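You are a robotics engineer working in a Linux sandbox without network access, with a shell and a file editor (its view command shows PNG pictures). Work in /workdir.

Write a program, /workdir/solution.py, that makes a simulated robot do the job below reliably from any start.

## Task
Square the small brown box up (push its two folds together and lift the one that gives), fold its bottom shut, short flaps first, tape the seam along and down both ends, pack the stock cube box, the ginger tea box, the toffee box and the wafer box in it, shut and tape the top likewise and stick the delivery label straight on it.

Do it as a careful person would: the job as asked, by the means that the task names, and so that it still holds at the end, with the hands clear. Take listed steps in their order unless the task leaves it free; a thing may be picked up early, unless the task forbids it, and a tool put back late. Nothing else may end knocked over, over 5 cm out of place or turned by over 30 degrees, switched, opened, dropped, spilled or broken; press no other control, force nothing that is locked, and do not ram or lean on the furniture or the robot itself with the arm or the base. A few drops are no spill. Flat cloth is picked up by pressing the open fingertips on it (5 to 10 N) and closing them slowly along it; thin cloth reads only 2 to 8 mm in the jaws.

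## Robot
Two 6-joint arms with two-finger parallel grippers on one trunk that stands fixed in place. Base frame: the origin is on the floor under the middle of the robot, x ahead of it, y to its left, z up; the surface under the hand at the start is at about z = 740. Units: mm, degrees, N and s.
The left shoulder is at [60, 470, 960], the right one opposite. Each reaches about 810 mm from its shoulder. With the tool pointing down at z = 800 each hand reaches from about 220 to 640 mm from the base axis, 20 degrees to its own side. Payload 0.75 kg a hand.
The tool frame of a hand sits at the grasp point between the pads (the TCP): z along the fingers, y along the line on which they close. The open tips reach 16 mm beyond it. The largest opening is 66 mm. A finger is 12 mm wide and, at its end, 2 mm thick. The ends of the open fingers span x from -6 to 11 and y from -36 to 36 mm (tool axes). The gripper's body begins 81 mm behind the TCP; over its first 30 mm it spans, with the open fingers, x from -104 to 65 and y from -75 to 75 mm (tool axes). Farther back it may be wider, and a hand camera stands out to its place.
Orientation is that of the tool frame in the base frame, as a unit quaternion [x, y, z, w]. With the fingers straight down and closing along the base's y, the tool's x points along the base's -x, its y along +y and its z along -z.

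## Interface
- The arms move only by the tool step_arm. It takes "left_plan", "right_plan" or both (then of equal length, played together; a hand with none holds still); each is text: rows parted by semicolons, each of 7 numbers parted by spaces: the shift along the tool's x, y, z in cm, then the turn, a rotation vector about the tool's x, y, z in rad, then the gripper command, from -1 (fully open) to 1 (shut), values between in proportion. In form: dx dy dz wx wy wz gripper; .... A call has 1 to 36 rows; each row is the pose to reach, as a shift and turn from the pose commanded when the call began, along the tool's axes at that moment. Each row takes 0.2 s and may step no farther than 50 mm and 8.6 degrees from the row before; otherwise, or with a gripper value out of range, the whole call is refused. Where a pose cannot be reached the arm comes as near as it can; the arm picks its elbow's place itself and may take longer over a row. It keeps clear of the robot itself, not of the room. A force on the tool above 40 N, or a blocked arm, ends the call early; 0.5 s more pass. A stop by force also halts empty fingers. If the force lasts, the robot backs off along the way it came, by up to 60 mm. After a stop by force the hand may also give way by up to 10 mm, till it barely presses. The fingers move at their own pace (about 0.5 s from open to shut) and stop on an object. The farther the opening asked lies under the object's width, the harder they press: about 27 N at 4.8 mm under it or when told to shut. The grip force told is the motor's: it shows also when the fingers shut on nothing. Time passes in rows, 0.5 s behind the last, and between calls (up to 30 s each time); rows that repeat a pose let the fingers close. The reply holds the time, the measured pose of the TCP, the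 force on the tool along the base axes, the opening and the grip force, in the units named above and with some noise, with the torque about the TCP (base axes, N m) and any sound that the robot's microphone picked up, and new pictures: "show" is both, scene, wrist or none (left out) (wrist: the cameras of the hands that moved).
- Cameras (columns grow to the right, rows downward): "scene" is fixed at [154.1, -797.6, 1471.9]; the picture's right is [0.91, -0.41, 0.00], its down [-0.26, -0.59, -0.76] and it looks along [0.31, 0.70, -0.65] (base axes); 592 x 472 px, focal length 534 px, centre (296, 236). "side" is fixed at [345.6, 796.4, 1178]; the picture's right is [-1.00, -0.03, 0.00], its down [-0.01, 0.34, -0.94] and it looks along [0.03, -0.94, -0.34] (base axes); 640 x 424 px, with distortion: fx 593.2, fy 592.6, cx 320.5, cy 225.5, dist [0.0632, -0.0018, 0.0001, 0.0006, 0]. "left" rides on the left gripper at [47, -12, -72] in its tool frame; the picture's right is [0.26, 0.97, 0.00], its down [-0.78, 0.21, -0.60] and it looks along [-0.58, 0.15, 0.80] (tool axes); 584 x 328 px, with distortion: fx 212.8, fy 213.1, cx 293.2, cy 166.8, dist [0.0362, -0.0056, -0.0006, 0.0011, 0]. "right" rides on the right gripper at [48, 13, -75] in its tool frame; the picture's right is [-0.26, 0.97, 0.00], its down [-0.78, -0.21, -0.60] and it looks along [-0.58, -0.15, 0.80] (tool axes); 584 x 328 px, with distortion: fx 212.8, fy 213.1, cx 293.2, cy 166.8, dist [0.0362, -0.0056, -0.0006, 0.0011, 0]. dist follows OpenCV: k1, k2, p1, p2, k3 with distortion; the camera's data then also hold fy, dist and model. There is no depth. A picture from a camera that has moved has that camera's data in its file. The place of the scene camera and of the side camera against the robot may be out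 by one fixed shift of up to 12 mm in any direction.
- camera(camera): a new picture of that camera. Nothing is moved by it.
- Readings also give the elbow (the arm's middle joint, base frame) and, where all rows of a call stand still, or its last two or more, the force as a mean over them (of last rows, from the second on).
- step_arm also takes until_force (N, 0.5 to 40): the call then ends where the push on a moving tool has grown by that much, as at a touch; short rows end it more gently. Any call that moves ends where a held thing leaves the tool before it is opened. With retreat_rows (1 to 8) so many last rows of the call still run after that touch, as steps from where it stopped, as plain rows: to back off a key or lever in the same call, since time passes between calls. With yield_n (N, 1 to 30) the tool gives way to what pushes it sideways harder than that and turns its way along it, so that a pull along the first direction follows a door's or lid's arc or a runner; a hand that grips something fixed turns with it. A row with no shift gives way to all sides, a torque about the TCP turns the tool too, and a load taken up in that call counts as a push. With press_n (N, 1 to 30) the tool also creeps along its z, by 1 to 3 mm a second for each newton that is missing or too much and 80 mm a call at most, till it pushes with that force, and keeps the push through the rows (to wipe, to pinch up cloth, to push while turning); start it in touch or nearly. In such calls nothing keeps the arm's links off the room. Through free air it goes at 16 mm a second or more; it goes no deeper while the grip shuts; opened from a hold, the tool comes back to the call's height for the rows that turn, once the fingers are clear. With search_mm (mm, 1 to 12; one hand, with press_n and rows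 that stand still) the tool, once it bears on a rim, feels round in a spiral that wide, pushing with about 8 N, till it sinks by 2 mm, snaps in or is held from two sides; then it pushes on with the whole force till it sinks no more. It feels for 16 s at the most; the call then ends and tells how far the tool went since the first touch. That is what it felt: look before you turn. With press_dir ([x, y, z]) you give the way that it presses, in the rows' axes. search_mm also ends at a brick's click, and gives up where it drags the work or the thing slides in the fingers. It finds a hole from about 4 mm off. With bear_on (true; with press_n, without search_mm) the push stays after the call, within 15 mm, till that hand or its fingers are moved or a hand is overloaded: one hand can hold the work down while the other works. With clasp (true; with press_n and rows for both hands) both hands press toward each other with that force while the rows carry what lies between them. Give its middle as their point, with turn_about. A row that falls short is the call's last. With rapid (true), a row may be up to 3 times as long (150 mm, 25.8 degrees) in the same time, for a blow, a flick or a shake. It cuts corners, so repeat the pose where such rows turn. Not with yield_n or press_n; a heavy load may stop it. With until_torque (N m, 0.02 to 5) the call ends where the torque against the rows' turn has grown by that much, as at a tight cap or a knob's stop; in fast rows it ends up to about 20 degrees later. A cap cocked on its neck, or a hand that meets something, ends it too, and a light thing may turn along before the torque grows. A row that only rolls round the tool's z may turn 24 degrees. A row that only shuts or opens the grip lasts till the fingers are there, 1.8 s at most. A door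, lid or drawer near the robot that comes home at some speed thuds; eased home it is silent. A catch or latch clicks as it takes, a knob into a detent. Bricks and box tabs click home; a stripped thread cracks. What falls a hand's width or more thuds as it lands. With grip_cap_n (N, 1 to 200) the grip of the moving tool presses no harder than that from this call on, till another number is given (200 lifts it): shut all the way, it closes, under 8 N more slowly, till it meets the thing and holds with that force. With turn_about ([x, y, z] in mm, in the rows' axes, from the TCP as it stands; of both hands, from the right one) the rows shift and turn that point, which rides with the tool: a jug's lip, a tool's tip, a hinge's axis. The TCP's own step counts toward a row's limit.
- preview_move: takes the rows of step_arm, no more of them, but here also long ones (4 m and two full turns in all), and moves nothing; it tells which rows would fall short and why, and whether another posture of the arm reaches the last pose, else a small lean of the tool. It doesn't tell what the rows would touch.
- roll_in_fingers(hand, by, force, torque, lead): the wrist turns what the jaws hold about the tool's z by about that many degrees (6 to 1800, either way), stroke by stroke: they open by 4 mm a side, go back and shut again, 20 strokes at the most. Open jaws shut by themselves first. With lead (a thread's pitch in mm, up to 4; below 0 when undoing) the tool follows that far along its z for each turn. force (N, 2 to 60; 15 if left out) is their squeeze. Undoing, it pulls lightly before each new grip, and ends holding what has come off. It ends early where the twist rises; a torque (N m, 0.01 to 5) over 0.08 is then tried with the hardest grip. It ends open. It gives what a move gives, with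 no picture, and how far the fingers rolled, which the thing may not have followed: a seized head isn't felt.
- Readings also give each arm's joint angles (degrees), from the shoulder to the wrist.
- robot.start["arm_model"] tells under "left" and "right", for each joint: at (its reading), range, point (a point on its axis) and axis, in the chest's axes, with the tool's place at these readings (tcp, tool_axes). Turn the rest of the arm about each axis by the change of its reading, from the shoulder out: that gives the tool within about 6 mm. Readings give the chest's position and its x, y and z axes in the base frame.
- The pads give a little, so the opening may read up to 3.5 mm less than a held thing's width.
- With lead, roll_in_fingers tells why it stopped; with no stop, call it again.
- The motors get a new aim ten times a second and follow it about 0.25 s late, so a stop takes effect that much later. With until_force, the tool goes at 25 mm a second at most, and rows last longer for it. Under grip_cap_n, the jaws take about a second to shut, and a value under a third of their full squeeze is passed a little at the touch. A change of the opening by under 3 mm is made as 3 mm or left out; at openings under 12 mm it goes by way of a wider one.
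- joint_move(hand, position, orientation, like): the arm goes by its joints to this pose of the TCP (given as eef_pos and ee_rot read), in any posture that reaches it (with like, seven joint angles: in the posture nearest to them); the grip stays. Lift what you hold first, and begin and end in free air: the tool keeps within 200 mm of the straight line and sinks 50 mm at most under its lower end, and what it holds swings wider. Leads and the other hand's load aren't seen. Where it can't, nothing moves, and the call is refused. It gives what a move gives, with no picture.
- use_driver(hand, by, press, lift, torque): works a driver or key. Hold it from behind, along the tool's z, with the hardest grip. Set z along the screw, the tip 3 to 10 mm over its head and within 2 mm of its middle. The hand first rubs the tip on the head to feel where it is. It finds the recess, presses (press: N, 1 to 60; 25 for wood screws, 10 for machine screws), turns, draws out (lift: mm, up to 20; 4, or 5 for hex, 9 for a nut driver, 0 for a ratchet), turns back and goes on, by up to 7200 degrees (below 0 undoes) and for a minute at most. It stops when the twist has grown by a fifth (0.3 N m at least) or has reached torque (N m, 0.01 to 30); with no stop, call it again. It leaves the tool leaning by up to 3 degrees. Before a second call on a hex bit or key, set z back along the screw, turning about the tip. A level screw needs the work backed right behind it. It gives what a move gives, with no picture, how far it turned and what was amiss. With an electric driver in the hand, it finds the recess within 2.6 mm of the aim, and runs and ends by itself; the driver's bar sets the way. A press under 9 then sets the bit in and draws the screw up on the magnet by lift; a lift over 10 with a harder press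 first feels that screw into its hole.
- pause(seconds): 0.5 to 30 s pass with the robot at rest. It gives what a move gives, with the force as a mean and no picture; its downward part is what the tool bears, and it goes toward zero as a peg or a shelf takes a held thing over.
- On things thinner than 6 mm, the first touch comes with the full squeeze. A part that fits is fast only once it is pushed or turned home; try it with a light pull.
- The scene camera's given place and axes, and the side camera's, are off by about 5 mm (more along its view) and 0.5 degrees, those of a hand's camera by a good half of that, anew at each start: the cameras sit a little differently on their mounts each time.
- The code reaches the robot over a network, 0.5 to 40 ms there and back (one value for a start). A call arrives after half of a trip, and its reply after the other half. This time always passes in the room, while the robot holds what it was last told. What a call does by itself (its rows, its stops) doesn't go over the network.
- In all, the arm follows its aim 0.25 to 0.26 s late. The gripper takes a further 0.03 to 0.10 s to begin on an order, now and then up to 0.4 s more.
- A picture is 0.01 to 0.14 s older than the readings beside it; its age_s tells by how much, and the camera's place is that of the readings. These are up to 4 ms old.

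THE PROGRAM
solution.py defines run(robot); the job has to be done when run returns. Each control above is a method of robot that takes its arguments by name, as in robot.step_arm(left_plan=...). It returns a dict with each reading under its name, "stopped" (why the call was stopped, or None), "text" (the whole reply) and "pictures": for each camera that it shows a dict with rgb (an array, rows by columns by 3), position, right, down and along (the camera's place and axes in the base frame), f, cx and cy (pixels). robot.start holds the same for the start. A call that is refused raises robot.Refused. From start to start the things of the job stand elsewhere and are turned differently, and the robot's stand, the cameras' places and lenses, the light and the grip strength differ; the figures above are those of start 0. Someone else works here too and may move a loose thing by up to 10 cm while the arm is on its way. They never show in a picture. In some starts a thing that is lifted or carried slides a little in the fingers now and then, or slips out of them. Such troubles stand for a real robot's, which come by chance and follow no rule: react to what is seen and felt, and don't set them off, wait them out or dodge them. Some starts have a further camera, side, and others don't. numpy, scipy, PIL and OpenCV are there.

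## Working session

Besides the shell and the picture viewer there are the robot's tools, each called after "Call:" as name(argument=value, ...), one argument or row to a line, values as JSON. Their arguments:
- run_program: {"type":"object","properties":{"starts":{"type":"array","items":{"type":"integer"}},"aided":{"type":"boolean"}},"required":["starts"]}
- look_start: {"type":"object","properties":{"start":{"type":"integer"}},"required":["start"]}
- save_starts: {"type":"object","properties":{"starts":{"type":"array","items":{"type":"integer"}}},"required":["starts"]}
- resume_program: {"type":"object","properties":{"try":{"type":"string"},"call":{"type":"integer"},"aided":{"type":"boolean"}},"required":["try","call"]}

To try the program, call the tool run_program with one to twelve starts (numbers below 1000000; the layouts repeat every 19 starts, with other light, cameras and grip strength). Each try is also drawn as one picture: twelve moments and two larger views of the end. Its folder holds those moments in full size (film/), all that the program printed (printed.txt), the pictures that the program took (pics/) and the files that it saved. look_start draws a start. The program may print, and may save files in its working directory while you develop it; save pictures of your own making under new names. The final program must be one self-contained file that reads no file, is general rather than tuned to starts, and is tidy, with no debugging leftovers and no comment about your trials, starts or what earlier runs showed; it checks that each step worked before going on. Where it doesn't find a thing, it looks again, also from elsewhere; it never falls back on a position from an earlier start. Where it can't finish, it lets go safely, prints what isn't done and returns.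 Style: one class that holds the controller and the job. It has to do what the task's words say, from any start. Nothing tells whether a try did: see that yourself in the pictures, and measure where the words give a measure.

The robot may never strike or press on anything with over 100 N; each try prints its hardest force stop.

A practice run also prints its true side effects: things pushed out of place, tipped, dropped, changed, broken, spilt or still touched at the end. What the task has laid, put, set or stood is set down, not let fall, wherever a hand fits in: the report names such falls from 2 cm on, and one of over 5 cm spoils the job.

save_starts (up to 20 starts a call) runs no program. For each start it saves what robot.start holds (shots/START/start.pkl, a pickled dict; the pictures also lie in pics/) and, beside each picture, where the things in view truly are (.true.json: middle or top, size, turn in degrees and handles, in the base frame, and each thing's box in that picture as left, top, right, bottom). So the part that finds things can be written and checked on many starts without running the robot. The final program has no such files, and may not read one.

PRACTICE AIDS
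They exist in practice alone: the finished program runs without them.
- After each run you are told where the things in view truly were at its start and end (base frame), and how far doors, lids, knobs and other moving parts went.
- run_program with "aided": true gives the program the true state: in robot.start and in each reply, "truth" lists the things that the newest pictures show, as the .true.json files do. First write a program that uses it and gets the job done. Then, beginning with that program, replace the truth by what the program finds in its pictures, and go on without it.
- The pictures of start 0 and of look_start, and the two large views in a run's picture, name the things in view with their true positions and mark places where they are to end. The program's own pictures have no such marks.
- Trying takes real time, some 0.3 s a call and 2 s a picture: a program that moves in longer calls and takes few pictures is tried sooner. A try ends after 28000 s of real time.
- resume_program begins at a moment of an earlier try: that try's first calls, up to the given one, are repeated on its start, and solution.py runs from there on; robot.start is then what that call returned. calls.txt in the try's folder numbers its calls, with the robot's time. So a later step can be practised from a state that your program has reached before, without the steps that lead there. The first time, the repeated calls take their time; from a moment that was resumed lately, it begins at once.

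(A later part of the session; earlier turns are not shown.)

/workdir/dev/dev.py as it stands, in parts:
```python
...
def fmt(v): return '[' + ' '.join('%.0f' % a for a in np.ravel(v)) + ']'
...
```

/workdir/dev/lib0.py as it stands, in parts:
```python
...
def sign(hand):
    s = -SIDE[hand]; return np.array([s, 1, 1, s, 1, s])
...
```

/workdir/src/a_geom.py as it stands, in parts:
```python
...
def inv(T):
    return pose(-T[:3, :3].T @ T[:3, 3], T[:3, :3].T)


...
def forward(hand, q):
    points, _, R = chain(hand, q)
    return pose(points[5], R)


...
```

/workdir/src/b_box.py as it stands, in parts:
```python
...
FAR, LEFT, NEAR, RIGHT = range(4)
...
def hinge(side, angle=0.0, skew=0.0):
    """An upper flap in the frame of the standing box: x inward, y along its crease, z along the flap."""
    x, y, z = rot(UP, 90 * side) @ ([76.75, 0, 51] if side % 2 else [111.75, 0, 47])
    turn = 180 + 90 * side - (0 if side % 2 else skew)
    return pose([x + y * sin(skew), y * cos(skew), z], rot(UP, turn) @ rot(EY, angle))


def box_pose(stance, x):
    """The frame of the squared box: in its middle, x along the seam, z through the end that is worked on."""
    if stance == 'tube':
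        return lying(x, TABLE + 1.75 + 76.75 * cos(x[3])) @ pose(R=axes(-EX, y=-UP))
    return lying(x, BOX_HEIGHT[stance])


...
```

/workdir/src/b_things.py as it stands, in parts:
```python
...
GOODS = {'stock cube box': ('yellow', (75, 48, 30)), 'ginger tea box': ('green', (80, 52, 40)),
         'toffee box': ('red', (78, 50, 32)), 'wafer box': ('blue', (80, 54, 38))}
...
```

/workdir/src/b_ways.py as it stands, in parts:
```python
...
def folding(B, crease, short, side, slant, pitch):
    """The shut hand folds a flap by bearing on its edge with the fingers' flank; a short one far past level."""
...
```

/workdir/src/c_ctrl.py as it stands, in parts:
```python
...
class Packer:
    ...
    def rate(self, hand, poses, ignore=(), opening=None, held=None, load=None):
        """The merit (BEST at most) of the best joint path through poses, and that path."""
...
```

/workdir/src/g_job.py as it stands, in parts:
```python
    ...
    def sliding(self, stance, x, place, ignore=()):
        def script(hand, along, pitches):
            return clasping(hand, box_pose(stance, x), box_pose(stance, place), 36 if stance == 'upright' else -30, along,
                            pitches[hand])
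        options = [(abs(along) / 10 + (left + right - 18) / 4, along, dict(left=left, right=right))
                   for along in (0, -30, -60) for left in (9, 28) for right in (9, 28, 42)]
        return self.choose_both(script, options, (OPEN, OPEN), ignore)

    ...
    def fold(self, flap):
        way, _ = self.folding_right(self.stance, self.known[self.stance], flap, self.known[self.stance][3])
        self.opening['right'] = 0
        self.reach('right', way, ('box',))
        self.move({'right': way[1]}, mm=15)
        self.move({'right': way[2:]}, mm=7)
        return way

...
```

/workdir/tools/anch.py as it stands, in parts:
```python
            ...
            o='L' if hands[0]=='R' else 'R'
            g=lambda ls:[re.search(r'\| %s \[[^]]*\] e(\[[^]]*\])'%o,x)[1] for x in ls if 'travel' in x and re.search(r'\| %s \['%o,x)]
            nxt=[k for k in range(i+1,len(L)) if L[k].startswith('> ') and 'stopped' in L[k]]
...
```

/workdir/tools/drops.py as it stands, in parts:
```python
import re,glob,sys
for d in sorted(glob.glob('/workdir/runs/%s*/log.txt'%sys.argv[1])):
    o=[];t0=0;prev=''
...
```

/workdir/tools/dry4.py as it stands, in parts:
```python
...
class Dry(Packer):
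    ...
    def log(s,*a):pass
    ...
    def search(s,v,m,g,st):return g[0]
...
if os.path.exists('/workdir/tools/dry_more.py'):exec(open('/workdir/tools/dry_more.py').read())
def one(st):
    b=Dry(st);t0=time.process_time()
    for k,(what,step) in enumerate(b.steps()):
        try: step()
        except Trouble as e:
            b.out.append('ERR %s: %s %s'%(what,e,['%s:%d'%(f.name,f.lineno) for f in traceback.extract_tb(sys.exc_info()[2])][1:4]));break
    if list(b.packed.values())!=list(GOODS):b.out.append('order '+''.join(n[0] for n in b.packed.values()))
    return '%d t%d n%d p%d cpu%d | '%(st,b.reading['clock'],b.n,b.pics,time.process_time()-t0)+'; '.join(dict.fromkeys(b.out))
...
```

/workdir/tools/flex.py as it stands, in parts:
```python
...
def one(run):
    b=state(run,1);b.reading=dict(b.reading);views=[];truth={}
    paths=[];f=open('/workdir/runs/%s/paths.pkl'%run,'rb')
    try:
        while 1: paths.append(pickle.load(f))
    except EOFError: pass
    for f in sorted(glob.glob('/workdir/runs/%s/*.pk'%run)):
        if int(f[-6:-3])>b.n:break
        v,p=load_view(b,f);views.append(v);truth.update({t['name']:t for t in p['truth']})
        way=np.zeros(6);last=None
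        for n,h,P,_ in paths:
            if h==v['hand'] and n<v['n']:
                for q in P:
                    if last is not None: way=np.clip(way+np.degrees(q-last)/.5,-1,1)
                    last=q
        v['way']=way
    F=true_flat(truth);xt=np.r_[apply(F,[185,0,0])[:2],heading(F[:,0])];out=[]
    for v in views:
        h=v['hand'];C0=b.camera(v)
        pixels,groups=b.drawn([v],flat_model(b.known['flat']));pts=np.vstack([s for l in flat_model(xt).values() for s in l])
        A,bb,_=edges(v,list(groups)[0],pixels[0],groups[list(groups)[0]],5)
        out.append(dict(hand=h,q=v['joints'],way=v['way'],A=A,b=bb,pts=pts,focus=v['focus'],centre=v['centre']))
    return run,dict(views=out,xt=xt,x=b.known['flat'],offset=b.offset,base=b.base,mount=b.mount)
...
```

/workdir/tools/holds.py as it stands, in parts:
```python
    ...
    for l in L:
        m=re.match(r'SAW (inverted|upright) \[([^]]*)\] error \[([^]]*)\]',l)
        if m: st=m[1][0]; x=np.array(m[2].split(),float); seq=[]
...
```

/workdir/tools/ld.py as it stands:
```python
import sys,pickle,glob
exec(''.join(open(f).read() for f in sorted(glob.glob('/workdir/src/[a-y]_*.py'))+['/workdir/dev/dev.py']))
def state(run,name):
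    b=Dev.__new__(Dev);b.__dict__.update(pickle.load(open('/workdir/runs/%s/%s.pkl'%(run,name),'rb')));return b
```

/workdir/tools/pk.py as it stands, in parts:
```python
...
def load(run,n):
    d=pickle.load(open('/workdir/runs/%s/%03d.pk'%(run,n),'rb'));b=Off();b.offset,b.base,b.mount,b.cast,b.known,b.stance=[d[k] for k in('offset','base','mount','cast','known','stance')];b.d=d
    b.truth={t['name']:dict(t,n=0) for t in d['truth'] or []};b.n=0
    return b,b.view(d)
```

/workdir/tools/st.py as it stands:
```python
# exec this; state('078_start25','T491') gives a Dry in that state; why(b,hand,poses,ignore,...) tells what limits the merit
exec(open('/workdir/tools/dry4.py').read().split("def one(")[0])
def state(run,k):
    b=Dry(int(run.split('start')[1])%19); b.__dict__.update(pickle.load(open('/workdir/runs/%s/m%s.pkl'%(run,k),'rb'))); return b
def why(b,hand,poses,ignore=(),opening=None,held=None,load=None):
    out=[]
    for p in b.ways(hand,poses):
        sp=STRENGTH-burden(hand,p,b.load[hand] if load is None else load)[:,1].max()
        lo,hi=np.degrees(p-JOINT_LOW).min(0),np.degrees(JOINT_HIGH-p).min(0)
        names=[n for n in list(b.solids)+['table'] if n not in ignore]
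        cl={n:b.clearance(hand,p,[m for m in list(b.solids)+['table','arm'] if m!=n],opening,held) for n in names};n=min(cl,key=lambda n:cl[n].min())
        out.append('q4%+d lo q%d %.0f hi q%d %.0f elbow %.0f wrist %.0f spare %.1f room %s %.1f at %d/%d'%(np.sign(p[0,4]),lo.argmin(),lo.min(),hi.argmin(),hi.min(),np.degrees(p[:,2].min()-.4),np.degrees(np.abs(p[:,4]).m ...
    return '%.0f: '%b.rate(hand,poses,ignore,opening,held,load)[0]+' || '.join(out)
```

```bash
cd /workdir && cat src/c_ctrl.py
```

```text
BEST, GOOD, WORST = 27, 8, -25
PACKING_GRIPS = [(pitch / 4 - 2, pitch, 0, side) for pitch in (8, 15) for side in (1, -1)]
SHIFTING_GRIPS = [(abs(pitch) / 8 + abs(roll) / 1.5, pitch, roll, side) for pitch in (0, 12, -12, 24, -24, 36)
                  for roll in (0, 9, -9, 17, -17, 23, -23, 28, -28) for side in (1, -1)]
LEVEL_GRIPS = [grip for grip in SHIFTING_GRIPS if abs(grip[2]) < 12]


def least(merits):
    """The least of some merits; once one is hopeless, the rest are not worked out."""
    found = BEST
    for merit in merits:
        found = min(found, merit)
        if found < WORST:
            break
    return found


def crossing(a, b):
    """The corners of a joint path from a to b. Where the wrist comes straight, no other joint moves."""
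    if a[4] * b[4] >= 0:
        return [a, b]
    straight = a + (b - a) * a[4] / (a[4] - b[4])
    return [a, *[straight + np.sign(a[4]) * bend * np.eye(6)[4] for bend in (.16, .035, -.095, -.16)], b]


class Trouble(Exception):
    """A step could not be done."""


class Packer:
    """The two arms, what is known of the table, and the job."""

    def __init__(self, robot):
        self.robot = robot
        self.reading = robot.start
        self.random = np.random.default_rng(0)
        # Calibration: joint offsets, shift of the arm's base, pose of the camera on the hand.
        self.offset = {h: np.zeros(6) for h in SIDE}
        self.base = {h: np.zeros(3) for h in SIDE}
        self.mount = dict(MOUNT)
        self.cast = {}
        # Control: wanted joint readings, their last direction, a correction, and the pose last commanded.
        self.wanted = {h: self.joints(h) for h in SIDE}
        self.way = {h: np.zeros(6) for h in SIDE}
        self.trim = {h: np.zeros(6) for h in SIDE}
        self.load = {h: np.zeros(4) for h in SIDE}
        self.command = {h: forward(h, q - lag(h, q, 0, self.load[h])) for h, q in self.wanted.items()}
        self.opening = {h: OPEN for h in SIDE}
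        self.adrift = set()
        # The room: each thing's numbers and blocks, balls round what each hand holds, and the hands that are at work.
        self.known = {}
        self.stance = 'flat'
        self.table = None
        self.solids = {'stand': [block(pose(), [-200, -800, 700], [STAND, 800, 836])],
                       'shoulders': [block(pose(p), [-90, -90, -150], [ahead, 90, top])
                                     for p in SHOULDER.values() for ahead, top in ((80, 50), (108, -70))]}
        self.held = {h: np.zeros((0, 4)) for h in SIDE}
        self.holding = {}
        self.busy = set()
        self.heard = ''
        # The job: where the box is shut and filled and the gun belongs, how gun and label are held, what is packed or has fallen.
        self.bench = self.filling = self.gun_home = self.grip = self.pinch = None
        self.seat = np.zeros(5)
        self.packed, self.dropped = {}, {}
        self.setbacks = 0

    # -------------------------------------------------------------- where the arms are

    def joints(self, hand):
        return np.radians(np.delete(self.reading[hand + '_joint angles'], 2))

    def tool(self, hand, q):
        return shifted(forward(hand, q + self.offset[hand]), self.base[hand])

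    def at(self, hand):
        return self.tool(hand, self.joints(hand))

    def aim(self, hand):
        return self.tool(hand, self.wanted[hand])

    def pressing(self, hand, direction):
        """How far a hand is held back from its aim: about 2 mm for each newton."""
        return (self.aim(hand) - self.at(hand))[:3, 3] @ direction

    def postures(self, hand, T):
        found = [q - self.offset[hand] for q in inverse(hand, shifted(T, -self.base[hand]))]
        return [q for q in found if (q > JOINT_LOW).all() and (q < JOINT_HIGH).all()]

    def balls(self, hand, path, opening=None, held=None):
        """Centres (postures x balls x 3) and radii of the balls round an arm, its hand and its load."""
        if opening is None:
            opening = self.reading[hand + '_width'] if hand in self.holding else self.opening[hand]
        points, _, R = chain(hand, np.atleast_2d(path) + self.offset[hand])
        points = points + self.base[hand]
        local = np.vstack([hand_balls(hand, opening), self.held[hand] if held is None else held])
        share = np.linspace(.15, 1, 6)[:, None]
        fore = points[:, 4:5] + share * (points[:, 2:3] - points[:, 4:5])
        centres = points[:, 5:6] + local[:, :3] @ R.transpose(0, 2, 1)
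        return np.concatenate([centres, fore], 1), np.r_[local[:, 3], [36] * 6]

    def obstacles(self, ignore=()):
        return [solid for name in self.solids if name not in ignore for solid in self.solids[name]]

    def arm_gap(self, hand, path):
        """For each posture, the distance to the other arm."""
        (centres, radii), (theirs, sizes) = self.balls(hand, path), self.balls(OTHER[hand], self.wanted[OTHER[hand]])
        square = (centres ** 2).sum(-1)[..., None] + (theirs[0] ** 2).sum(-1) - 2 * centres @ theirs[0].T
        return ((np.sqrt(np.maximum(square, 0)) - sizes).min(-1) - radii).min(1)

    def clearance(self, hand, path, ignore=(), opening=None, held=None):
        """For each posture, the least distance to the table, the things on it and the other arm."""
        centres, radii = self.balls(hand, path, opening, held)
        room = np.full(centres.shape[:2], 999.0) if 'table' in ignore else centres[..., 2] - TABLE
        for solid in self.obstacles(ignore):
            room = np.minimum(room, block_distance(centres, solid))
        room = (room - radii).min(1)
        return room if 'arm' in ignore else np.minimum(room, self.arm_gap(hand, path) - 15)

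    # -------------------------------------------------------------- planning

    def follow(self, hand, q, poses, counts):
        """The joint path from q along straight lines through poses, or None if the arm cannot follow."""
        path, start = [q], self.tool(hand, q)
        for T, count in zip(poses, counts):
            done, step = 0.0, 1 / count
            while done < 1 - 1e-9:
                found = self.postures(hand, between(start, T, min(1, done + step)))
                found = [f for f in found if np.abs(f - path[-1]).max() < .25]
                if found:
                    path.append(found[0])
                    done, step = done + step, min(2 * step, 1 / count)
                elif step * count > .2:
                    step /= 2
                else:
                    return None
            start = T

    @staticmethod
    def counts(start, poses, mm, deg):
        steps = [apart(A, B) for A, B in zip([start] + poses, poses)]
        return [max(1, math.ceil(max(far / mm, turn / deg))) for far, turn in steps]

    def ways(self, hand, poses):
        """The joint paths, one for each posture of the wrist that can do it, through these poses."""
        counts = self.counts(poses[0], poses[1:], 30, 7)
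        paths = [self.follow(hand, q, poses[1:], counts) for q in self.postures(hand, poses[0])]
        return [p for p in paths if p is not None]

    @staticmethod
    def ease(path):
        """Degrees to spare along a path: to the joint ends, a stretched elbow and a straight wrist."""
        return math.degrees(min((path - JOINT_LOW).min(), (JOINT_HIGH - path).min(), path[:, 2].min() - .4,
                                np.abs(path[:, 4]).min() + .05))

    def rate(self, hand, poses, ignore=(), opening=None, held=None, load=None):
        """The merit (BEST at most) of the best joint path through poses, and that path."""
        best = (-999, None)
        for path in self.ways(hand, poses):
            spare = STRENGTH - burden(hand, path, self.load[hand] if load is None else load)[:, 1].max()
            ease, room = min(self.ease(path), 10 * spare), self.clearance(hand, path, (*ignore, 'arm'), opening, held).min()
            merit = min(ease, 15) + min(room, 12) + 4 * min(ease - 4, 0) + 4 * min(room - 1, 0)
            merit -= .3 * np.abs(path[0] - self.wanted[hand]).sum()
            best = max(best, (merit, path), key=lambda r: r[0])
        return best

    @staticmethod
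    def best(options, merit):
        """Of options (cost, ...), the one whose merit less its cost is greatest, without its cost; and its merit."""
        score, found = -9999, (None, -999)
        for cost, *option in sorted(options, key=lambda o: o[0]):
            if score >= BEST - 2 - cost:
                break
            value = merit(*option)
            if value - cost > score:
                score, found = value - cost, (option, value)
        return found

    def choose(self, hand, script, options, ignore=(), opening=None):
        """The poses that a script gives for the best of its options, and their merit."""
        option, merit = self.best(options, lambda *o: self.rate(hand, script(*o), ignore, opening)[0])
        return script(*option), merit

    def route(self, hand, start, goal):
        """Corners of a joint path between two postures that keeps clear of everything and spares load and shoulder."""
        ends, scale = np.array([start, goal]), np.array([500, 500, 400, 200, 250, 120])
        at_ends, margin = self.clearance(hand, ends), 22

        def length(a, b):
            return np.linalg.norm((a - b) * scale, axis=-1)

        def lever(path):
            return np.abs(np.cross(self.load[hand][:3], chain(hand, path)[2][:, 2])[:, 1]).max()

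        def strain(path):
            return burden(hand, path, self.load[hand])[:, 1].max()

        def free(a, b):
            path = np.vstack([np.linspace(c, d, int(length(c, d) / 12) + 2) for c, d in itertools.pairwise(crossing(a, b))])
            if lever(path) > max(lever(ends) + 1, 16) or strain(path) > max(strain(ends) + .05, STRENGTH - 1):
                return False
            needed = np.minimum((at_ends - 2 + margin / 150 * length(path[:, None], ends)).min(1), margin)
            return (self.clearance(hand, path) >= needed).all()

        if free(start, goal):
            return [start, goal]
        trees = [[[start]], [[goal]]]
        for attempt in range(1600):
            mine, theirs, margin = trees[attempt % 2], trees[1 - attempt % 2], min(22, 28 - attempt / 70)
            branch = mine[self.random.integers(len(mine))]
            new = branch[-1] + self.random.uniform(0, .4) * (theirs[0][0] - branch[-1])
            new = new + (self.random.normal(size=6) - [0, 1, .5, 0, 0, 0]) * self.random.uniform(20, 110) / scale
            new = np.clip(new, np.maximum(JOINT_LOW, [-1, -.9, .5, -9, -9, -9]), np.minimum(JOINT_HIGH, [1.8, 9, 2.7, 9, 9, 9]))
            if abs(new[4]) < .2 or not free(branch[-1], new):
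                continue
            mine.append(branch + [new])
            nearest = min(theirs, key=lambda b: length(b[-1], new) * self.random.uniform(.6, 1))
            if free(new, nearest[-1]):
                corners = (mine[-1] + nearest[::-1])[::1 - 2 * (attempt % 2)]
                short = [0]
                while short[-1] < len(corners) - 1:
                    short.append(next(k for k in range(len(corners) - 1, short[-1], -1)
                                      if k == short[-1] + 1 or free(corners[short[-1]], corners[k])))
                return [corners[k] for k in short]
        raise Trouble('the %s arm has no free way' % hand)

    # -------------------------------------------------------------- moving

    def call(self, control, **arguments):
        reply = getattr(self.robot, control)(**arguments)
        if 'clock' in reply:
            self.reading = reply
        self.heard += ''.join(line for line in reply['text'].split('\n') if line.startswith('heard'))
        return reply

    def play(self, paths, **options):
        """Plays joint paths of equal length, aiming past sag and friction, and tells whether the arms kept to them.

        After a mere jolt it goes on.
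        """
        first = stops = 0
        while first < len(next(iter(paths.values()))):
            plans = {hand + '_plan': self.rows(hand, path[first:first + 36]) for hand, path in paths.items()}
            reply = self.call('step_arm', **plans, **options)
            astray = 'out of reach' in reply['text'] or any(np.abs(self.joints(h) - self.wanted[h]).max() > 1.2 for h in paths)
            if not reply['stopped'] and not astray:
                first += 36
                continue
            jolt = re.search(r'row (\d+).*(held thing left|passed its limit)', reply['text'])
            first, stops = first + (int(jolt[1]) - 1 if jolt else 0), stops + 1
            harmless = jolt and stops < 3 and all(not self.lost(hand) and apart(self.at(hand), self.tool(hand, path[first]))[0] < 30
                                                  for hand, path in paths.items())
            for hand in paths:
                q = self.wanted[hand] = self.joints(hand)
                self.command[hand] = forward(hand, q - .5 * lag(hand, q, 0, self.load[hand]))
                self.way[hand], self.trim[hand] = np.zeros(6), np.zeros(6)
            for hand in SIDE:
                self.anchor(hand)
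            if not reply['stopped']:
                return False
            if not harmless:
                raise Trouble('a move was %s' % reply['stopped'])
        return True

    def anchor(self, hand):
        """Rows build on the last command, which a stop leaves in doubt: this sets it outright, where the robot allows it."""
        aim = self.wanted[hand] + self.trim[hand] - lag(hand, self.wanted[hand], self.way[hand], self.load[hand])
        T = forward(hand, aim)
        try:
            self.call('joint_move', hand=hand, position=T[:3, 3].tolist(), like=np.insert(np.degrees(aim), 2, 0).tolist(),
                      orientation=Rotation.from_matrix(T[:3, :3]).as_quat().tolist())
            self.command[hand] = T
            self.adrift.discard(hand)
        except self.robot.Refused:
            self.adrift.add(hand)

    def rows(self, hand, path):
        origin, rows = inv(self.command[hand]), []
        for q in path:
            self.way[hand] = np.clip(self.way[hand] + np.degrees(q - self.wanted[hand]) / .1, -1, 1)
            self.wanted[hand] = q
            self.trim[hand] = self.trim[hand] * (self.trim[hand] * self.way[hand] > 0)
            aim = forward(hand, q + self.trim[hand] - lag(hand, q, self.way[hand], self.load[hand]))
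            far, turn = apart(self.command[hand], aim)
            self.command[hand] = between(self.command[hand], aim, 1 / max(far / 49, turn / 8.4, 1))
            step = origin @ self.command[hand]
            row = [*step[:3, 3] / 10, *rotvec(step[:3, :3]), 1 if hand in self.holding else 1 - 2 * self.opening[hand] / OPEN]
            rows.append(' '.join('%.6f' % v for v in row))
        return ';'.join(rows)

    def move(self, targets, mm=24, deg=5, **options):
        """Moves hands along straight lines, each to a pose or through a list of poses, mm and deg a row."""
        targets = {h: [T] if isinstance(T, np.ndarray) else list(T) for h, T in targets.items()}
        counts = np.max([self.counts(self.aim(h), T, mm, deg) for h, T in targets.items()], 0)
        paths = {h: [self.wanted[h]] for h in targets}
        for leg, count in enumerate(counts):
            for count in (count, 2 * count, 4 * count):
                legs = {h: self.follow(h, paths[h][-1], [T[leg]], [count]) for h, T in targets.items()}
                if any(p is None for p in legs.values()):
                    raise Trouble('a move is out of reach')
                if len({len(p) for p in legs.values()}) == 1:
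                    break
            for hand, path in legs.items():
                paths[hand] += list(path[1:]) + [path[-1]] * (max(map(len, legs.values())) - len(path))
        if not self.play({h: p[1:] for h, p in paths.items()}, **options):
            raise Trouble('an arm could not follow')

    def travel(self, hand, goal, tries=3):
        """Takes an arm round whatever is in its way to a posture, more slowly if it carries something.

        With a load that would tip, the wrist changes sides where the forearm is level.
        """
        self.trim[hand], ends, path = np.zeros(6), [self.wanted[hand], goal], []
        if self.load[hand][:3].any() and ends[0][4] * goal[4] < 0:
            ends[1:1] = [np.r_[.3, -.35, 2.15, np.sign(q[3:5]) * [1.57, .2], .5 - 1.57 * np.sign(q[3])] for q in ends]
        stops = [q for a, b in zip(ends[::2], ends[1::2]) for q in self.route(hand, a, b)]
        for a, b in [leg for pair in itertools.pairwise(stops) for leg in itertools.pairwise(crossing(*pair))]:
            poses = [forward(hand, q) for q in np.linspace(a, b, 13)]
            far, turn = 12 * np.max([apart(*pair) for pair in itertools.pairwise(poses)], 0)
            count = math.ceil(max(far / 36, turn / 6.8, np.abs(a - b).max() / .2, .5) / (.65 if hand in self.holding else 1))
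            shares = (.3, *range(1, count), count - .3) if np.delete(a - b, 4).any() else ()
            path += [a + (b - a) * k / count for k in (*shares, count)]
        if not self.play({hand: path + [goal]}):
            if tries == 1:
                raise Trouble('the %s arm could not follow' % hand)
            self.travel(hand, goal, tries - 1)
        elif hand in self.adrift:
            self.anchor(hand)

    def go_to_any(self, hand, postures, plain=0):
        """Travels to the nearest of some postures; plain is how much it counts that the forearm is not rolled."""
        self.travel(hand, min(postures, key=lambda q: np.abs(q - self.wanted[hand]).sum() + plain * abs(q[3])))

    def park(self, hand):
        rest = pose([300, 450 * SIDE[hand], 1090], rot(EY, -25) @ DOWN)
        self.go_to_any(hand, [q for roll in range(0, 360, 45) for q in self.postures(hand, rest @ pose(R=rot(UP, roll)))])

    def reach(self, hand, poses, ignore=()):
        """Travels to the first of some poses, in the posture from which the rest are best followed."""
        merit, path = self.rate(hand, poses, ignore)
        if merit < WORST:
            raise Trouble('the %s hand cannot get at its work' % hand)
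        if OTHER[hand] not in self.busy and self.arm_gap(hand, path).min() < 50:
            self.park(OTHER[hand])
        self.travel(hand, path[0])

    def settle(self, *hands):
        """Makes up for what friction still holds the joints back."""
        for hand in hands:
            error = self.wanted[hand] - self.joints(hand)
            self.trim[hand] = self.trim[hand] + np.where(error * self.way[hand] > 0, error, 0)
        self.play({h: [self.wanted[h]] for h in hands})

    def bear(self, hand, force):
        """Lowers a hand until it bears down with this force, and gives how far. Near its shoulder the arm is stiffer."""
        step = max(1.2, (np.linalg.norm((self.aim(hand)[:3, 3] - SHOULDER[hand])[:2]) / 300) ** 2)
        for count in range(1, 16):
            self.move({hand: shifted(self.aim(hand), -step * UP)})
            if self.reading[hand + '_contact_force'][2] > force:
                return count * step
        raise Trouble('the %s hand finds nothing to bear on' % hand)

    def jaws(self, hand, opening, rows=2, **options):
        self.opening[hand] = opening
        self.play({hand: [self.wanted[hand]] * rows}, **options)
        return self.reading[hand + '_width']
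```

```bash
cd /workdir && cat > tools/foldr.py <<'EOF'
# fold(RIGHT) statistics: pitch, slant, side, flap angle reached, box shift
import sys
exec(open('/workdir/tools/dry4.py').read().split("def one(")[0])
import glob
def paths(d):
    out={}
    try:
        f=open(d+'/paths.pkl','rb')
        while True:
            n,h,p,q=pickle.load(f); out[n,h]=p
    except Exception: pass
    return out
for d in sorted(sum([glob.glob('runs/'+a+'*') for a in sys.argv[1:]],[])):
    try: L=open(d+'/log.txt').read().split('\n')
    except: continue
    P=paths(d); box=None; saw=None; k=0; out=[]; ang={}
    for l in L:
        m=re.match(r'SAW (inverted|upright) \[([^]]*)\] error \[([^]]*)\]',l)
        if m: saw=(m[1],np.array(m[2].split(),float),np.array(m[3].split(),float))
        mb=re.search(r'small \[([^]]*)\] y(-?\d+)',l); nb=np.r_[np.array(mb[1].split(),float)[:2],float(mb[2])] if mb else box
        before=dict(ang)
        for a,v in re.findall(r' ([bflr][bt]f) (-?\d+)',l): ang[a]=int(v)
        if re.match(r'\d+ \S*shut/fold/move',l):
            k+=1
            n=int(l.split()[0])
            if (n,'right') in P and len(P[n,'right'])>8:
                B=box_pose(saw[0],saw[1]); T=inv(B)@forward('right',P[n,'right'][0]); z=T[:3,2]
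                ey=saw[2][:2]@B[:2,1]
                f=re.search(r'e(\[[^]]*\])',l)[1]
                ch=' '.join('%s %d>%d'%(a,before.get(a,0),ang[a]) for a in ang if a[0] in 'bf' and abs(ang[a]-before.get(a,0))>4)
                out.append('%s %s n%d pitch %.0f slant %.0f side %+d yaw %.0f ey %.0f %s e%s shift %s'%(d[5:].replace('start',''),saw[0][0],n,np.degrees(np.arctan2(-z[1],-z[2])),np.degrees(np.arcsin(z[0])),np.sign(T[1,1]),saw[1][2],ey,ch,f,fmt(nb-box) if 'fmt' in globals() else np.round(nb-box)))
        box=nb
    print('\n'.join(out)) if out else None
EOF
python3 tools/foldr.py 06 07 | grep ' i n'
```

```text
067_7 i n115 pitch 36 slant 20 side -1 yaw -38 ey 7 bbf -2>90 fbf 40>31 e[2 0 8] shift [0 7 -1]
068_7 i n116 pitch 36 slant 21 side -1 yaw -28 ey 7 bbf -2>90 fbf 40>31 e[2 0 8] shift [0 7 -1]
075_27 i n145 pitch 37 slant 15 side -1 yaw -30 ey 3 bbf -2>90 fbf 40>31 e[2 1 9] shift [-1 6 -1]
075_30 i n136 pitch 37 slant 14 side -1 yaw -30 ey 1 bbf -2>90 fbf 40>31 e[2 0 6] shift [1 8 -1]
075_7 i n150 pitch 37 slant 20 side -1 yaw -30 ey 6 bbf -1>90 fbf 39>31 e[1 1 7] shift [2 6 -1]
078_21 i n160 pitch 35 slant 16 side -1 yaw -30 ey 7 bbf -2>90 fbf 39>30 e[2 1 7] shift [2 7 -2]
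078_22 i n137 pitch 38 slant 17 side -1 yaw -28 ey 9 bbf -1>89 fbf 37>29 e[4 1 8] shift [-1 6 -1]
078_25 i n149 pitch 36 slant 15 side -1 yaw -32 ey 11 bbf -1>90 fbf 39>30 e[3 1 8] shift [0 5 -1]
078_29 i n118 pitch 38 slant 18 side +1 yaw -30 ey 6 bbf -1>90 fbf 39>30 e[3 1 10] shift [2 8 -1]
078_32 i n182 pitch 34 slant 12 side -1 yaw -34 ey 8 bbf -2>88 fbf 37>29 e[3 0 9] shift [1 8 -2]
079_21 i n194 pitch 23 slant 1 side +1 yaw -30 ey 7 bbf 0>17 fbf 37>29 e[1 1 -0] shift [7 68 13]
079_21 i n222 pitch 23 slant 0 side +1 yaw -33 ey 6 bbf 12>26 e[3 -5 10] shift [9 44 9]
079_21 i n269 pitch 23 slant 0 side +1 yaw -33 ey 6 bbf 19>24 e[2 -5 8] shift [8 44 10]
079_21 i n304 pitch 23 slant 0 side +1 yaw -33 ey 7 bbf 43>88 e[2 2 7] shift [2 6 1]
079_25 i n173 pitch 23 slant -1 side +1 yaw -34 ey 7 bbf -1>14 fbf 36>28 e[1 0 -0] shift [13 67 12]
079_25 i n200 pitch 23 slant -1 side -1 yaw -33 ey 7 bbf 10>38 ftf 2>7 btf 0>-6 e[3 -0 17] shift [12 38 5]
079_25 i n238 pitch 23 slant -1 side +1 yaw -32 ey 7 bbf 19>84 e[3 1 9] shift [2 7 0]
079_28 i n128 pitch 28 slant -0 side -1 yaw -30 ey 10 bbf -1>19 fbf 39>30 e[-1 -1 -4] shift [13 72 13]
079_28 i n155 pitch 28 slant 0 side -1 yaw -36 ey 11 bbf 19>80 e[1 3 14] shift [13 28 4]
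079_38 i n133 pitch 22 slant -1 side +1 yaw -29 ey -2 bbf -2>90 fbf 39>30 e[0 1 8] shift [1 8 -1]
079_42 i n111 pitch 25 slant 3 side +1 yaw -35 ey 9 bbf -2>90 fbf 40>32 e[2 0 8] shift [2 10 -1]
079_46 i n144 pitch 25 slant -1 side +1 yaw -30 ey 3 bbf -1>20 fbf 40>32 e[1 -0 -2] shift [10 60 10]
079_46 i n171 pitch 25 slant -1 side +1 yaw -33 ey 3 bbf 14>54 e[2 2 19] shift [12 35 4]
079_46 i n256 pitch 25 slant -17 side +1 yaw -69 ey 1 bbf 38>86 e[0 2 11] shift [2 1 2]
079_49 i n150 pitch 25 slant -2 side +1 yaw -32 ey 2 bbf -1>20 fbf 40>31 e[-0 0 -3] shift [11 62 10]
079_49 i n177 pitch 25 slant -2 side +1 yaw -32 ey -3 bbf 14>21 e[1 -3 5] shift [5 46 9]
079_49 i n213 pitch 25 slant -2 side +1 yaw -32 ey -2 bbf 21>36 btf -1>-6 e[1 -2 13] shift [12 40 6]
079_49 i n244 pitch 25 slant -2 side +1 yaw -33 ey -1 bbf 21>31 e[2 -4 11] shift [13 42 6]
079_49 i n307 pitch 25 slant -2 side +1 yaw -32 ey -2 bbf 22>50 btf -1>-6 ftf 0>8 e[2 1 18] shift [11 34 5]
079_50 i n128 pitch 26 slant 3 side +1 yaw -34 ey 5 bbf -1>20 fbf 38>30 e[1 0 -3] shift [12 62 12]
079_50 i n159 pitch 26 slant 2 side +1 yaw -32 ey 6 bbf 14>62 btf 0>-5 ftf 2>7 e[4 2 18] shift [10 34 4]
079_50 i n189 pitch 26 slant 2 side +1 yaw -33 ey 6 bbf 36>83 e[2 2 12] shift [4 15 3]
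079_52 i n112 pitch 22 slant 1 side +1 yaw -34 ey 5 bbf -1>20 fbf 40>31 e[0 -0 -4] shift [9 67 16]
079_52 i n141 pitch 22 slant 0 side -1 yaw -32 ey 4 bbf 18>77 e[3 3 16] shift [9 31 4]
079_53 i n171 pitch 26 slant 2 side +1 yaw -40 ey 11 bbf -4>20 fbf 40>31 e[0 -0 -2] shift [21 55 10]
079_53 i n200 pitch 39 slant 2 side +1 yaw -19 ey 9 bbf 38>90 e[0 1 7] shift [3 5 0]
079_53 i n225 pitch 27 slant 2 side +1 yaw -33 ey 9 bbf 46>90 e[1 2 6] shift [3 5 1]
079_54 i n143 pitch 22 slant 1 side +1 yaw -30 ey -3 bbf -1>20 fbf 40>32 e[-0 -0 -5] shift [13 61 8]
079_54 i n190 pitch 22 slant 2 side +1 yaw -32 ey -4 bbf 12>58 e[3 2 20] shift [12 37 5]
079_54 i n238 pitch 22 slant 1 side +1 yaw -34 ey -4 bbf 36>90 e[1 0 8] shift [4 8 1]
079_56 i n124 pitch 24 slant -0 side +1 yaw -31 ey 4 bbf -1>19 fbf 39>30 e[1 0 6] shift [12 53 9]
079_56 i n173 pitch 24 slant -0 side -1 yaw -36 ey 4 bbf 13>60 e[2 3 19] shift [16 34 4]
```

```bash
cd /workdir; ./lg 079_start46 148 240 'travel.*\| *$|fit |camera' | cut -c1-170
```

```text
149 let_go:2054 L [324 -58 982] e[0 0 -4] F[3 -5 -1] fbf 47 lbf 88 rbf 85 small [382 34 866] y168 t90
SAW inverted [364 -38 -12 2 90 50 90 49] error [0 3 0]
HUE 1 [0 -3 -2 -2 -2 -2] [-5 0 -7 -4 -4 -4]
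HUE 1 [-2 -2 -3 -3 -2 -1] [-1 -3 -2 -4 -4 -5]
HUE 1 [-2 -2 -3 -3 -3 -2] [1 -2 -5 0 -3 -4]
160 reach/travel:1010 L [359 93 868] e[-1 1 -3] F[-3 2 1] ftf 2
163 slide/clasp:1622 L [354 68 843] e[-1 1 -3] F[-2 4 1] R [313 -129 847] e[-1 -1 -2] F[-3 -2 1] w65.6
164 clasp/settle:1623 L [355 67 842] e[0 0 -4] F[-2 1 1] R [315 -128 847] e[1 0 -2] F[-1 -2 1] w65.6
165 slide/clasp:1624 L [355 60 842] e[2 4 -4] F[-3 8 2] R [315 -121 845] e[-1 -4 -4] F[-4 -8 1] w65.6 small [382 36 866] y168 t90
166 slide/clasp:1625 L [400 -8 900] e[0 1 -7] F[-1 0 -3] R [261 -214 907] e[0 1 -2] F[0 -1 -2] w65.6 small [394 -63 866] y146 t90
SAW inverted [351 -123 -33 3 90 49 90 49] error [1 3 1]
170 shut/fold:1732 R [346 -231 1001] e[1 0 0] F[1 0 2]
171 shut/fold:1733 R [382 -175 948] e[2 2 19] F[-1 -1 15] bbf 54 btf -4 rbf 87 small [406 -28 866] y150 t90
173 seal/shut:1796 L [340 -109 950] e[2 -8 55] F[-8 16 28] bbf 64 btf 0 fbf 75 small [406 -34 866] y150 t90
174 seal/shut:1797 R [348 -227 1027] e[1 -1 -2] F[-1 0 -3] btf 1 small [405 -36 866] y150 t90
SAW inverted [369 -99 -30 0 90 90 90 90] error [2 3 0]
SAW tape gun [435 -512 -1] error [2 3 0]
SAW tape gun [435 -513 -1] error [2 2 0]
182 take_gun/take:1306 R [390 -531 809] e[-2 0 0] F[2 0 2] w44.0
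183 take/settle:1307 R [390 -531 807] e[-2 0 -1] F[1 0 2] w44.0
185 take_gun/take:1309 R [390 -531 766] e[-2 0 -1] F[2 0 2] w44.0
186 take/jaws:1310 R [390 -531 766] e[-2 0 -1] F[0 0 4] w21.9 g33
187 tape/take_gun:1863 R [408 -606 885] e[-1 0 -2] F[0 1 -6] w21.9 red t [453 -600 892] y10 t78
188 reach/travel:1010 R [565 -446 1146] e[1 1 -6] F[4 -3 -3] w21.9 red t [548 -412 1172] y96 t68
189 reach/travel:1010 R [462 -300 1137] e[0 3 -4] F[4 2 -4] w21.9 red t [452 -299 1091] y121 t84
190 reach/travel:1010 R [518 -327 1174] e[1 1 -7] F[-4 0 -4] w21.9 red t [507 -309 1133] y109 t89
191 reach/travel:1010 R [637 -247 1010] e[-1 0 -5] F[-7 0 -3] w21.9 red t [613 -240 970] y149 t90
193 tape/roll:1871 R [640 -249 946] e[-1 -1 -6] F[-4 1 -3] w21.9 phi 149 t89 roller [136 -6 15] fk [134 -1 12] box [0 -4 0]
194 roll_on/roll:1871 R [628 -246 949] e[7 -10 -3] F[14 -3 -5] w21.9 phi 148 t90 roller [126 -7 12] fk [124 -1 11] box [1 -4 0]
> 194 heard: rip
195 roll_on/roll:1871 R [633 -250 961] e[5 -9 -7] F[6 -2 -8] w21.9 phi 154 t89 roller [127 -8 44] fk [123 -2 44] box [1 -4 0]
> 195 heard: rip
196 tape/roll:1871 R [544 -194 1107] e[6 -4 -7] F[9 0 -4] w21.9 bbf 65 fbf 77 rbf 89 phi 107 t88 roller [117 -7 74] fk [115 -1 71] box [0 -5 0]
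198 tape/roll:1871 R [467 -153 1111] e[8 -9 11] F[11 -2 4] w24.6 phi 79 t89 roller [117 -5 60] fk [82 1 59] box [0 -5 0]
199 seal/tape:1912 L [416 -64 958] e[-14 -12 65] F[-6 3 3] w65.6 bbf 58 btf -1 fbf 67 small [493 7 866] y119 t90 toffe [415 136 756] y-8 t0 red t [484 -168 1070] y-35 t89
> 199 stopped in row 23 (left hand): the force on the tool passed its limit at 46 N (the readings are from after the stop)
200 tape/anchor:970 L [416 -64 959] e[0 0 0] F[0 -1 2] red t [483 -169 1070] y-45 t88
201 tape/anchor:970 R [463 -151 1107] e[5 -7 7] F[7 -1 -1] w23.2 red t [480 -170 1068] y-80 t83
TROUBLE 201 shut and tape its bottom Trouble('a move was stopped in row 23 (left hand): the force on the tool passed its limit at 46 N (the readings are from after the st
MARK T202 call 202
203 let_go:2054 L [432 -23 1023] e[1 2 -1] F[-1 0 -3] bbf 38 fbf 48 small [490 6 866] y111 t90 toffe [417 138 756] y-5 t0 red t [468 -166 1064] y-134 t80
204 let_go:2054 R [436 -189 1152] e[2 0 -3] F[4 2 -4] w21.9 red t [446 -208 1111] y-136 t80
> 204 heard: snap
205 reach/travel:1010 R [464 -324 1120] e[0 -1 -1] F[4 1 -3] w21.9 red t [447 -328 1079] y140 t71
206 reach/travel:1010 R [477 -375 1290] e[1 0 -2] F[-4 1 -6] w21.9 red t [452 -341 1281] y125 t99
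207 reach/travel:1010 R [487 -416 997] e[0 0 -1] F[-5 3 -4] w21.9 red t [511 -413 1035] y2 t71
208 reach/travel:1010 R [408 -606 888] e[-1 -1 1] F[-4 4 -2] w21.9 red t [452 -606 897] y1 t76
209 put_back/put:1323 R [392 -530 767] e[1 0 1] F[1 0 -2] w21.9 red t [434 -517 774] y-2 t5
210 put/settle:1324 R [392 -530 767] e[0 1 0] F[0 -1 -2] w21.9 red t [434 -516 772] y-1 t3
211 put_back/put:1325 R [391 -530 766] e[0 0 0] F[0 0 -2] w21.9 red t [435 -517 770] y-1 t1
212 put/jaws:1327 R [391 -530 766] e[0 0 0] F[1 0 1] w44.0 g0
213 put_back/put:1328 R [390 -531 874] e[-1 0 -2] F[0 0 -3] w44.0
SAW inverted [419 -16 -69 2 90 52 90 46] error [1 3 0]
HUE 1 [54 54 50 50 49 50] [-10 -13 -13 -14 -13 -14]
HUE 0 [-7 -2 -3 -3 -3 -5 -10 -8 -10 -44 -27 -16 -57 -53 -6] [-18 -24 -29 -31 -39 -49 -61 -240 -223 -259 -234 -221 -220 -186 -95]
HUE 0 [-5 -3 -4 -3 -3 -5 -8 -39 -41 -17 -44 -64 -37 -32 -6 -5] [-20 -28 -31 -34 -43 -52 -68 -248 -252 -230 -245 -178 -209 -207 -93 -96]
HUE 0 [-3 -3 -3 -3 -5 -5 -7 -36 -35 -47 -57 -52 -45 -26 -6 -6] [-28 -27 -29 -31 -41 -57 -154 -203 -205 -176 -172 -188 -173 -176 -98 -96]
TROUBLE 225 shut and tape its bottom Trouble('the right hand cannot get at its work') ['seal:1957', 'shut:1790', 'fold:1731', 'reach:1007']
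MARK T226 call 226
227 let_go/jaws:2050 R [406 -13 1076] e[0 -1 1] F[0 -1 -3] g0
SAW inverted [419 -16 -69 2 90 51 90 47] error [2 3 0]
HUE 1 [48 48 46 44 44 44] [-9 -12 -12 -13 -11 -10]
HUE 0 [-3 -1 -2 -2 -2 -3 -11 -35 -46 -48 -46 -63 -57 -6 -5] [-27 -34 -36 -33 -41 -51 -78 -240 -252 -248 -235 -224 -241 -84 -84]
HUE 0 [-2 -3 -3 -3 -4 -5 -7 -22 -25 -66 -46 -30 -35 -24 -5] [-24 -32 -35 -35 -44 -54 -108 -225 -222 -150 -212 -210 -204 -185 -91]
HUE 0 [0 2 0 0 -2 -2 -35 -40 -43 -43 -11] [-31 -36 -35 -44 -47 -65 -235 -267 -253 -263 -92]
TROUBLE 239 shut and tape its bottom Trouble('the right hand cannot get at its work') ['seal:1957', 'shut:1790', 'fold:1731', 'reach:1007']
MARK T240 call 240
```

```bash
cd /workdir && grep -hE "seal/shut/move:[0-9]+ t=[0-9]+ \| L " runs/07[589]_start*/log.txt | sed -E 's/.* (e\[[^]]*\]) (F\[[^]]*\]).* w[0-9.]+ \|/\1 \2/; s/\| small.*//' | sort -t' ' -k3 -n | awk '{printf "%s; ", $0}' | cut -c1-4500; echo
cat > /tmp/t.py <<'EOF'
exec(open('/workdir/tools/st.py').read())
b=state('079_start46','3')
print(b.bench)
for stance in ('inverted','upright'):
  for x in ([355,-130,-31],[345,-115,-30],[340,-110,-35],[355,-150,-36],[375,-170,-34],[340,-130,-40],[370,-110,-26]):
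    x=np.array(x,float); s=''
    for pitch in (36,40):
      s+=' | p%d'%pitch
      for slant in (0,-8,-16,-24,-32):
        s+=' %4.0f'%max(b.rate('right',folding(box_pose(stance,x),hinge(RIGHT),False,side,slant,pitch),('box',*GOODS),0)[0] for side in (1,-1))
    print(stance[0],x,s)
for X in (330,380,430):
  for Y in (-230,-130,-30,50):
    print(X,Y,' '.join('%4.0f'%max(-99,b.sliding('inverted',np.array([X,Y,a],float),b.bench,GOODS)[1]) for a in range(-70,31,10)))
EOF
python3 /tmp/t.py
```

```text
e[-4 -5 18] F[-2 1 17] bbf 14 fbf 90 lbf 90 rbf 106 ; e[2 -4 19] F[1 -2 16] bbf 14 fbf 90 lbf 90 rbf 110 ; e[2 -4 19] F[1 -3 12] bbf 14 fbf 90 lbf 90 rbf 108 ; e[2 -4 19] F[2 -3 12] bbf 14 fbf 90 lbf 90 rbf 112 ; e[1 -4 20] F[-0 -1 15] bbf 14 btf 2 fbf 90 lbf 90 rbf 108 ; e[1 -5 20] F[-1 -2 15] bbf 10 fbf 90 lbf 90 rbf 107 ; e[2 -5 21] F[-1 -0 16] bbf 12 btf 1 fbf 90 lbf 90 lw 88 rbf 109 ; e[2 -5 22] F[2 -3 11] bbf 12 btf 0 fbf 89 lbf 90 rbf 107 ; e[-1 -7 25] F[-2 -2 12] fbf 90 lbf 90 rbf 102 ; e[-1 -7 26] F[-1 -2 12] fbf 90 lbf 90 rbf 100 ; e[-1 -7 26] F[-2 -2 15] fbf 90 lbf 90 rbf 100 ; e[-1 -7 27] F[-2 -1 15] fbf 90 lbf 90 rbf 101 ; e[2 -6 28] F[-2 1 16] fbf 90 ftf 1 lbf 90 rbf 100; e[-0 -7 30] F[-0 0 16] bbf 13 btf 1 fbf 80 lbf 89 rbf 99 ; e[-1 -7 30] F[-2 1 17] bbf 14 btf 3 fbf 79 lbf 89 rbf 98 ; e[2 -7 30] F[-2 3 18] fbf 90 ftf 0 lbf 90 rbf 97 ; e[4 -7 37] F[0 -0 16] fbf 90 lbf 90 rbf 90; e[5 -7 37] F[2 -2 17] fbf 90 lbf 90 rbf 90 ; e[6 -6 37] F[0 -1 17] fbf 90 lbf 90 lw 88 ; e[6 -7 37] F[0 -2 18] fbf 90 lbf 90 rbf 90 ; e[5 -8 38] F[-1 2 19] btf 90 ftf 90; e[6 -8 38] F[-2 1 21] ftf 90; e[2 -9 39] F[1 -2 21] bbf 90 btf 0 fbf 88 lbf 90 ; e[4 -8 39] F[1 -0 20] fbf 90; e[5 -9 39] F[-0 2 19] btf 48 ftf 90 ltf 90 rtf 90 ; e[6 -10 39] F[-1 -1 19] ftf 90 ltf 90 rtf 90 ; e[6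 -8 39] F[-2 3 21] ftf 90; e[6 -8 39] F[1 -1 20] fbf 90 ftf 5; e[6 -8 39] F[1 -1 21]; e[6 -9 39] F[-1 0 19] ftf 90 ltf 90 rtf 90; e[6 -9 39] F[1 -1 19]; e[7 -10 39] F[-0 1 19] ftf 90 ltf 90 rtf 90; e[7 -8 39] F[1 -2 20] fbf 90 lbf 90; e[7 -9 39] F[-0 2 20] ftf 90 ltf 90 rtf 90; e[2 -10 40] F[4 -2 23] bbf 90 fbf 89 lbf 90; e[2 -9 40] F[1 -3 20] bbf 90 btf 0 fbf 88 lbf 90 ; e[4 -10 40] F[-0 -0 17] ftf 90; e[4 -10 40] F[-0 1 20] ftf 90; e[4 -7 40] F[1 -1 19] bbf 90 fbf 90 lbf 90 ; e[4 -7 40] F[1 -2 19]; e[4 -7 40] F[2 -3 17] bbf 90 fbf 90; e[4 -8 40] F[-2 1 20] btf 90 ftf 90; e[4 -9 40] F[4 -6 20] fbf 90; e[5 -6 40] F[0 -1 18] bbf 90 fbf 90 ftf 3 lbf 90; e[5 -8 40] F[1 -2 19] fbf 90; e[6 -10 40] F[-0 2 18] ftf 90 ltf 90 rtf 90; e[6 -10 40] F[-1 0 19] ftf 90; e[6 -7 40] F[1 1 21] fbf 90; e[6 -8 40] F[0 2 20] ftf 90; e[6 -8 40] F[1 -1 20] fbf 90 lbf 90; e[6 -8 40] F[2 -2 21]; e[6 -9 40] F[-1 0 20] ftf 90; e[6 -9 40] F[-1 1 18] ftf 90 ltf 90 rtf 90 ; e[6 -9 40] F[-1 1 18] ftf 90 ltf 90 rtf 90 ; e[6 -9 40] F[-2 2 19] btf 90 ftf 90; e[4 -8 41] F[1 -3 18] bbf 90 fbf 90; e[4 -9 41] F[-2 2 21] ftf 90; e[4 -9 41] F[2 -3 23] fbf 90; e[5 -7 41] F[0 -1 20] fbf 90 lbf 90 ; e[5 -7 41] F[1 -1 17]; e[5 -7 41] F[2 -4 19] bbf 90 fbf 90 lbf 90 ; e[5 -8 41] F[1 -1 20]; e[5 -8 41] F[2 -2 23] fbf 90; e[6 -9 41] F[-2 3 20] btf 90 ftf 90; e[6 -10 42] F[0 0 21] ftf 90; e[2 -8 55] F[-8 16 28] bbf 64 btf -0 fbf 75 ; e[4 -6 55] F[-7 14 26] bbf 62 btf -2 fbf 73 lbf 89 ; e[3 -6 56] F[-10 17 28] bbf 63 btf -1 fbf 74 ; e[1 -7 57] F[-8 16 29] bbf 62 btf -2 fbf 73 rbf 88 ; e[8 -5 63] F[-3 4 6] btf -0 fbf 65 ; 

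[ 355. -130.  -34.]
i [ 355. -130.  -31.]  | p36 -999   -4   13   18   21 | p40 -999 -999   -5   14   18
i [ 345. -115.  -30.]  | p36 -999 -999    8   17   20 | p40 -999 -999 -999    8   17
i [ 340. -110.  -35.]  | p36 -999 -999   -3   10   16 | p40 -999 -999 -999 -999    6
i [ 355. -150.  -36.]  | p36 -999    1   15   18   20 | p40 -999 -999   -3   12   17
i [ 375. -170.  -34.]  | p36 -999    8   17   21   24 | p40 -999 -999    9   17   21
i [ 340. -130.  -40.]  | p36 -999 -999    0    9   15 | p40 -999 -999 -999 -999    3
i [ 370. -110.  -26.]  | p36 -999 -999    8   18   23 | p40 -999 -999 -999   13   19
u [ 355. -130.  -31.]  | p36   20   23   26   26   26 | p40   15   18   22   25   26
u [ 345. -115.  -30.]  | p36   19   22   25   26   26 | p40    9   17   21   24   26
u [ 340. -110.  -35.]  | p36   19   21   23   25   26 | p40    9   16   19   21   23
u [ 355. -150.  -36.]  | p36   22   25   26   26   26 | p40   18   20   23   25   26
u [ 375. -170.  -34.]  | p36   23   26   26   26   26 | p40   19   22   25   26   26
u [ 340. -130.  -40.]  | p36   22   23   24   25   26 | p40   18   19   20   22   23
u [ 370. -110.  -26.]  | p36    8   19   24   26   26 | p40 -999    5   18   23   26
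330 -230  -99  -99  -99  -99  -38   17   20   21   20   20    7
330 -130  -99  -99   11   16   14   21   21   21   21   21    8
330 -30  -99  -99   13   16   21   21   21   21   21   21    8
330 50  -99  -99   13   16   21   21   21   21   21   21    8
380 -230  -99  -99  -99  -99  -99   14   20   20   20   20   20
380 -130  -99  -99  -99   16   20   21   21   21   21   20   20
380 -30  -99  -99   14   16   21   21   21   21   21   20   20
380 50  -99  -99   13   16   20   21   21   21   21   20   20
430 -230  -99  -99  -99  -99  -99   -4   14   20   20   20   20
430 -130  -99  -99  -99  -99   16   20   21   21   20   20   20
430 -30  -99  -99  -99   17   21   21   21   21   20   20   20
430 50  -99  -99    6   16   18   21   21   21   20   20   20
```

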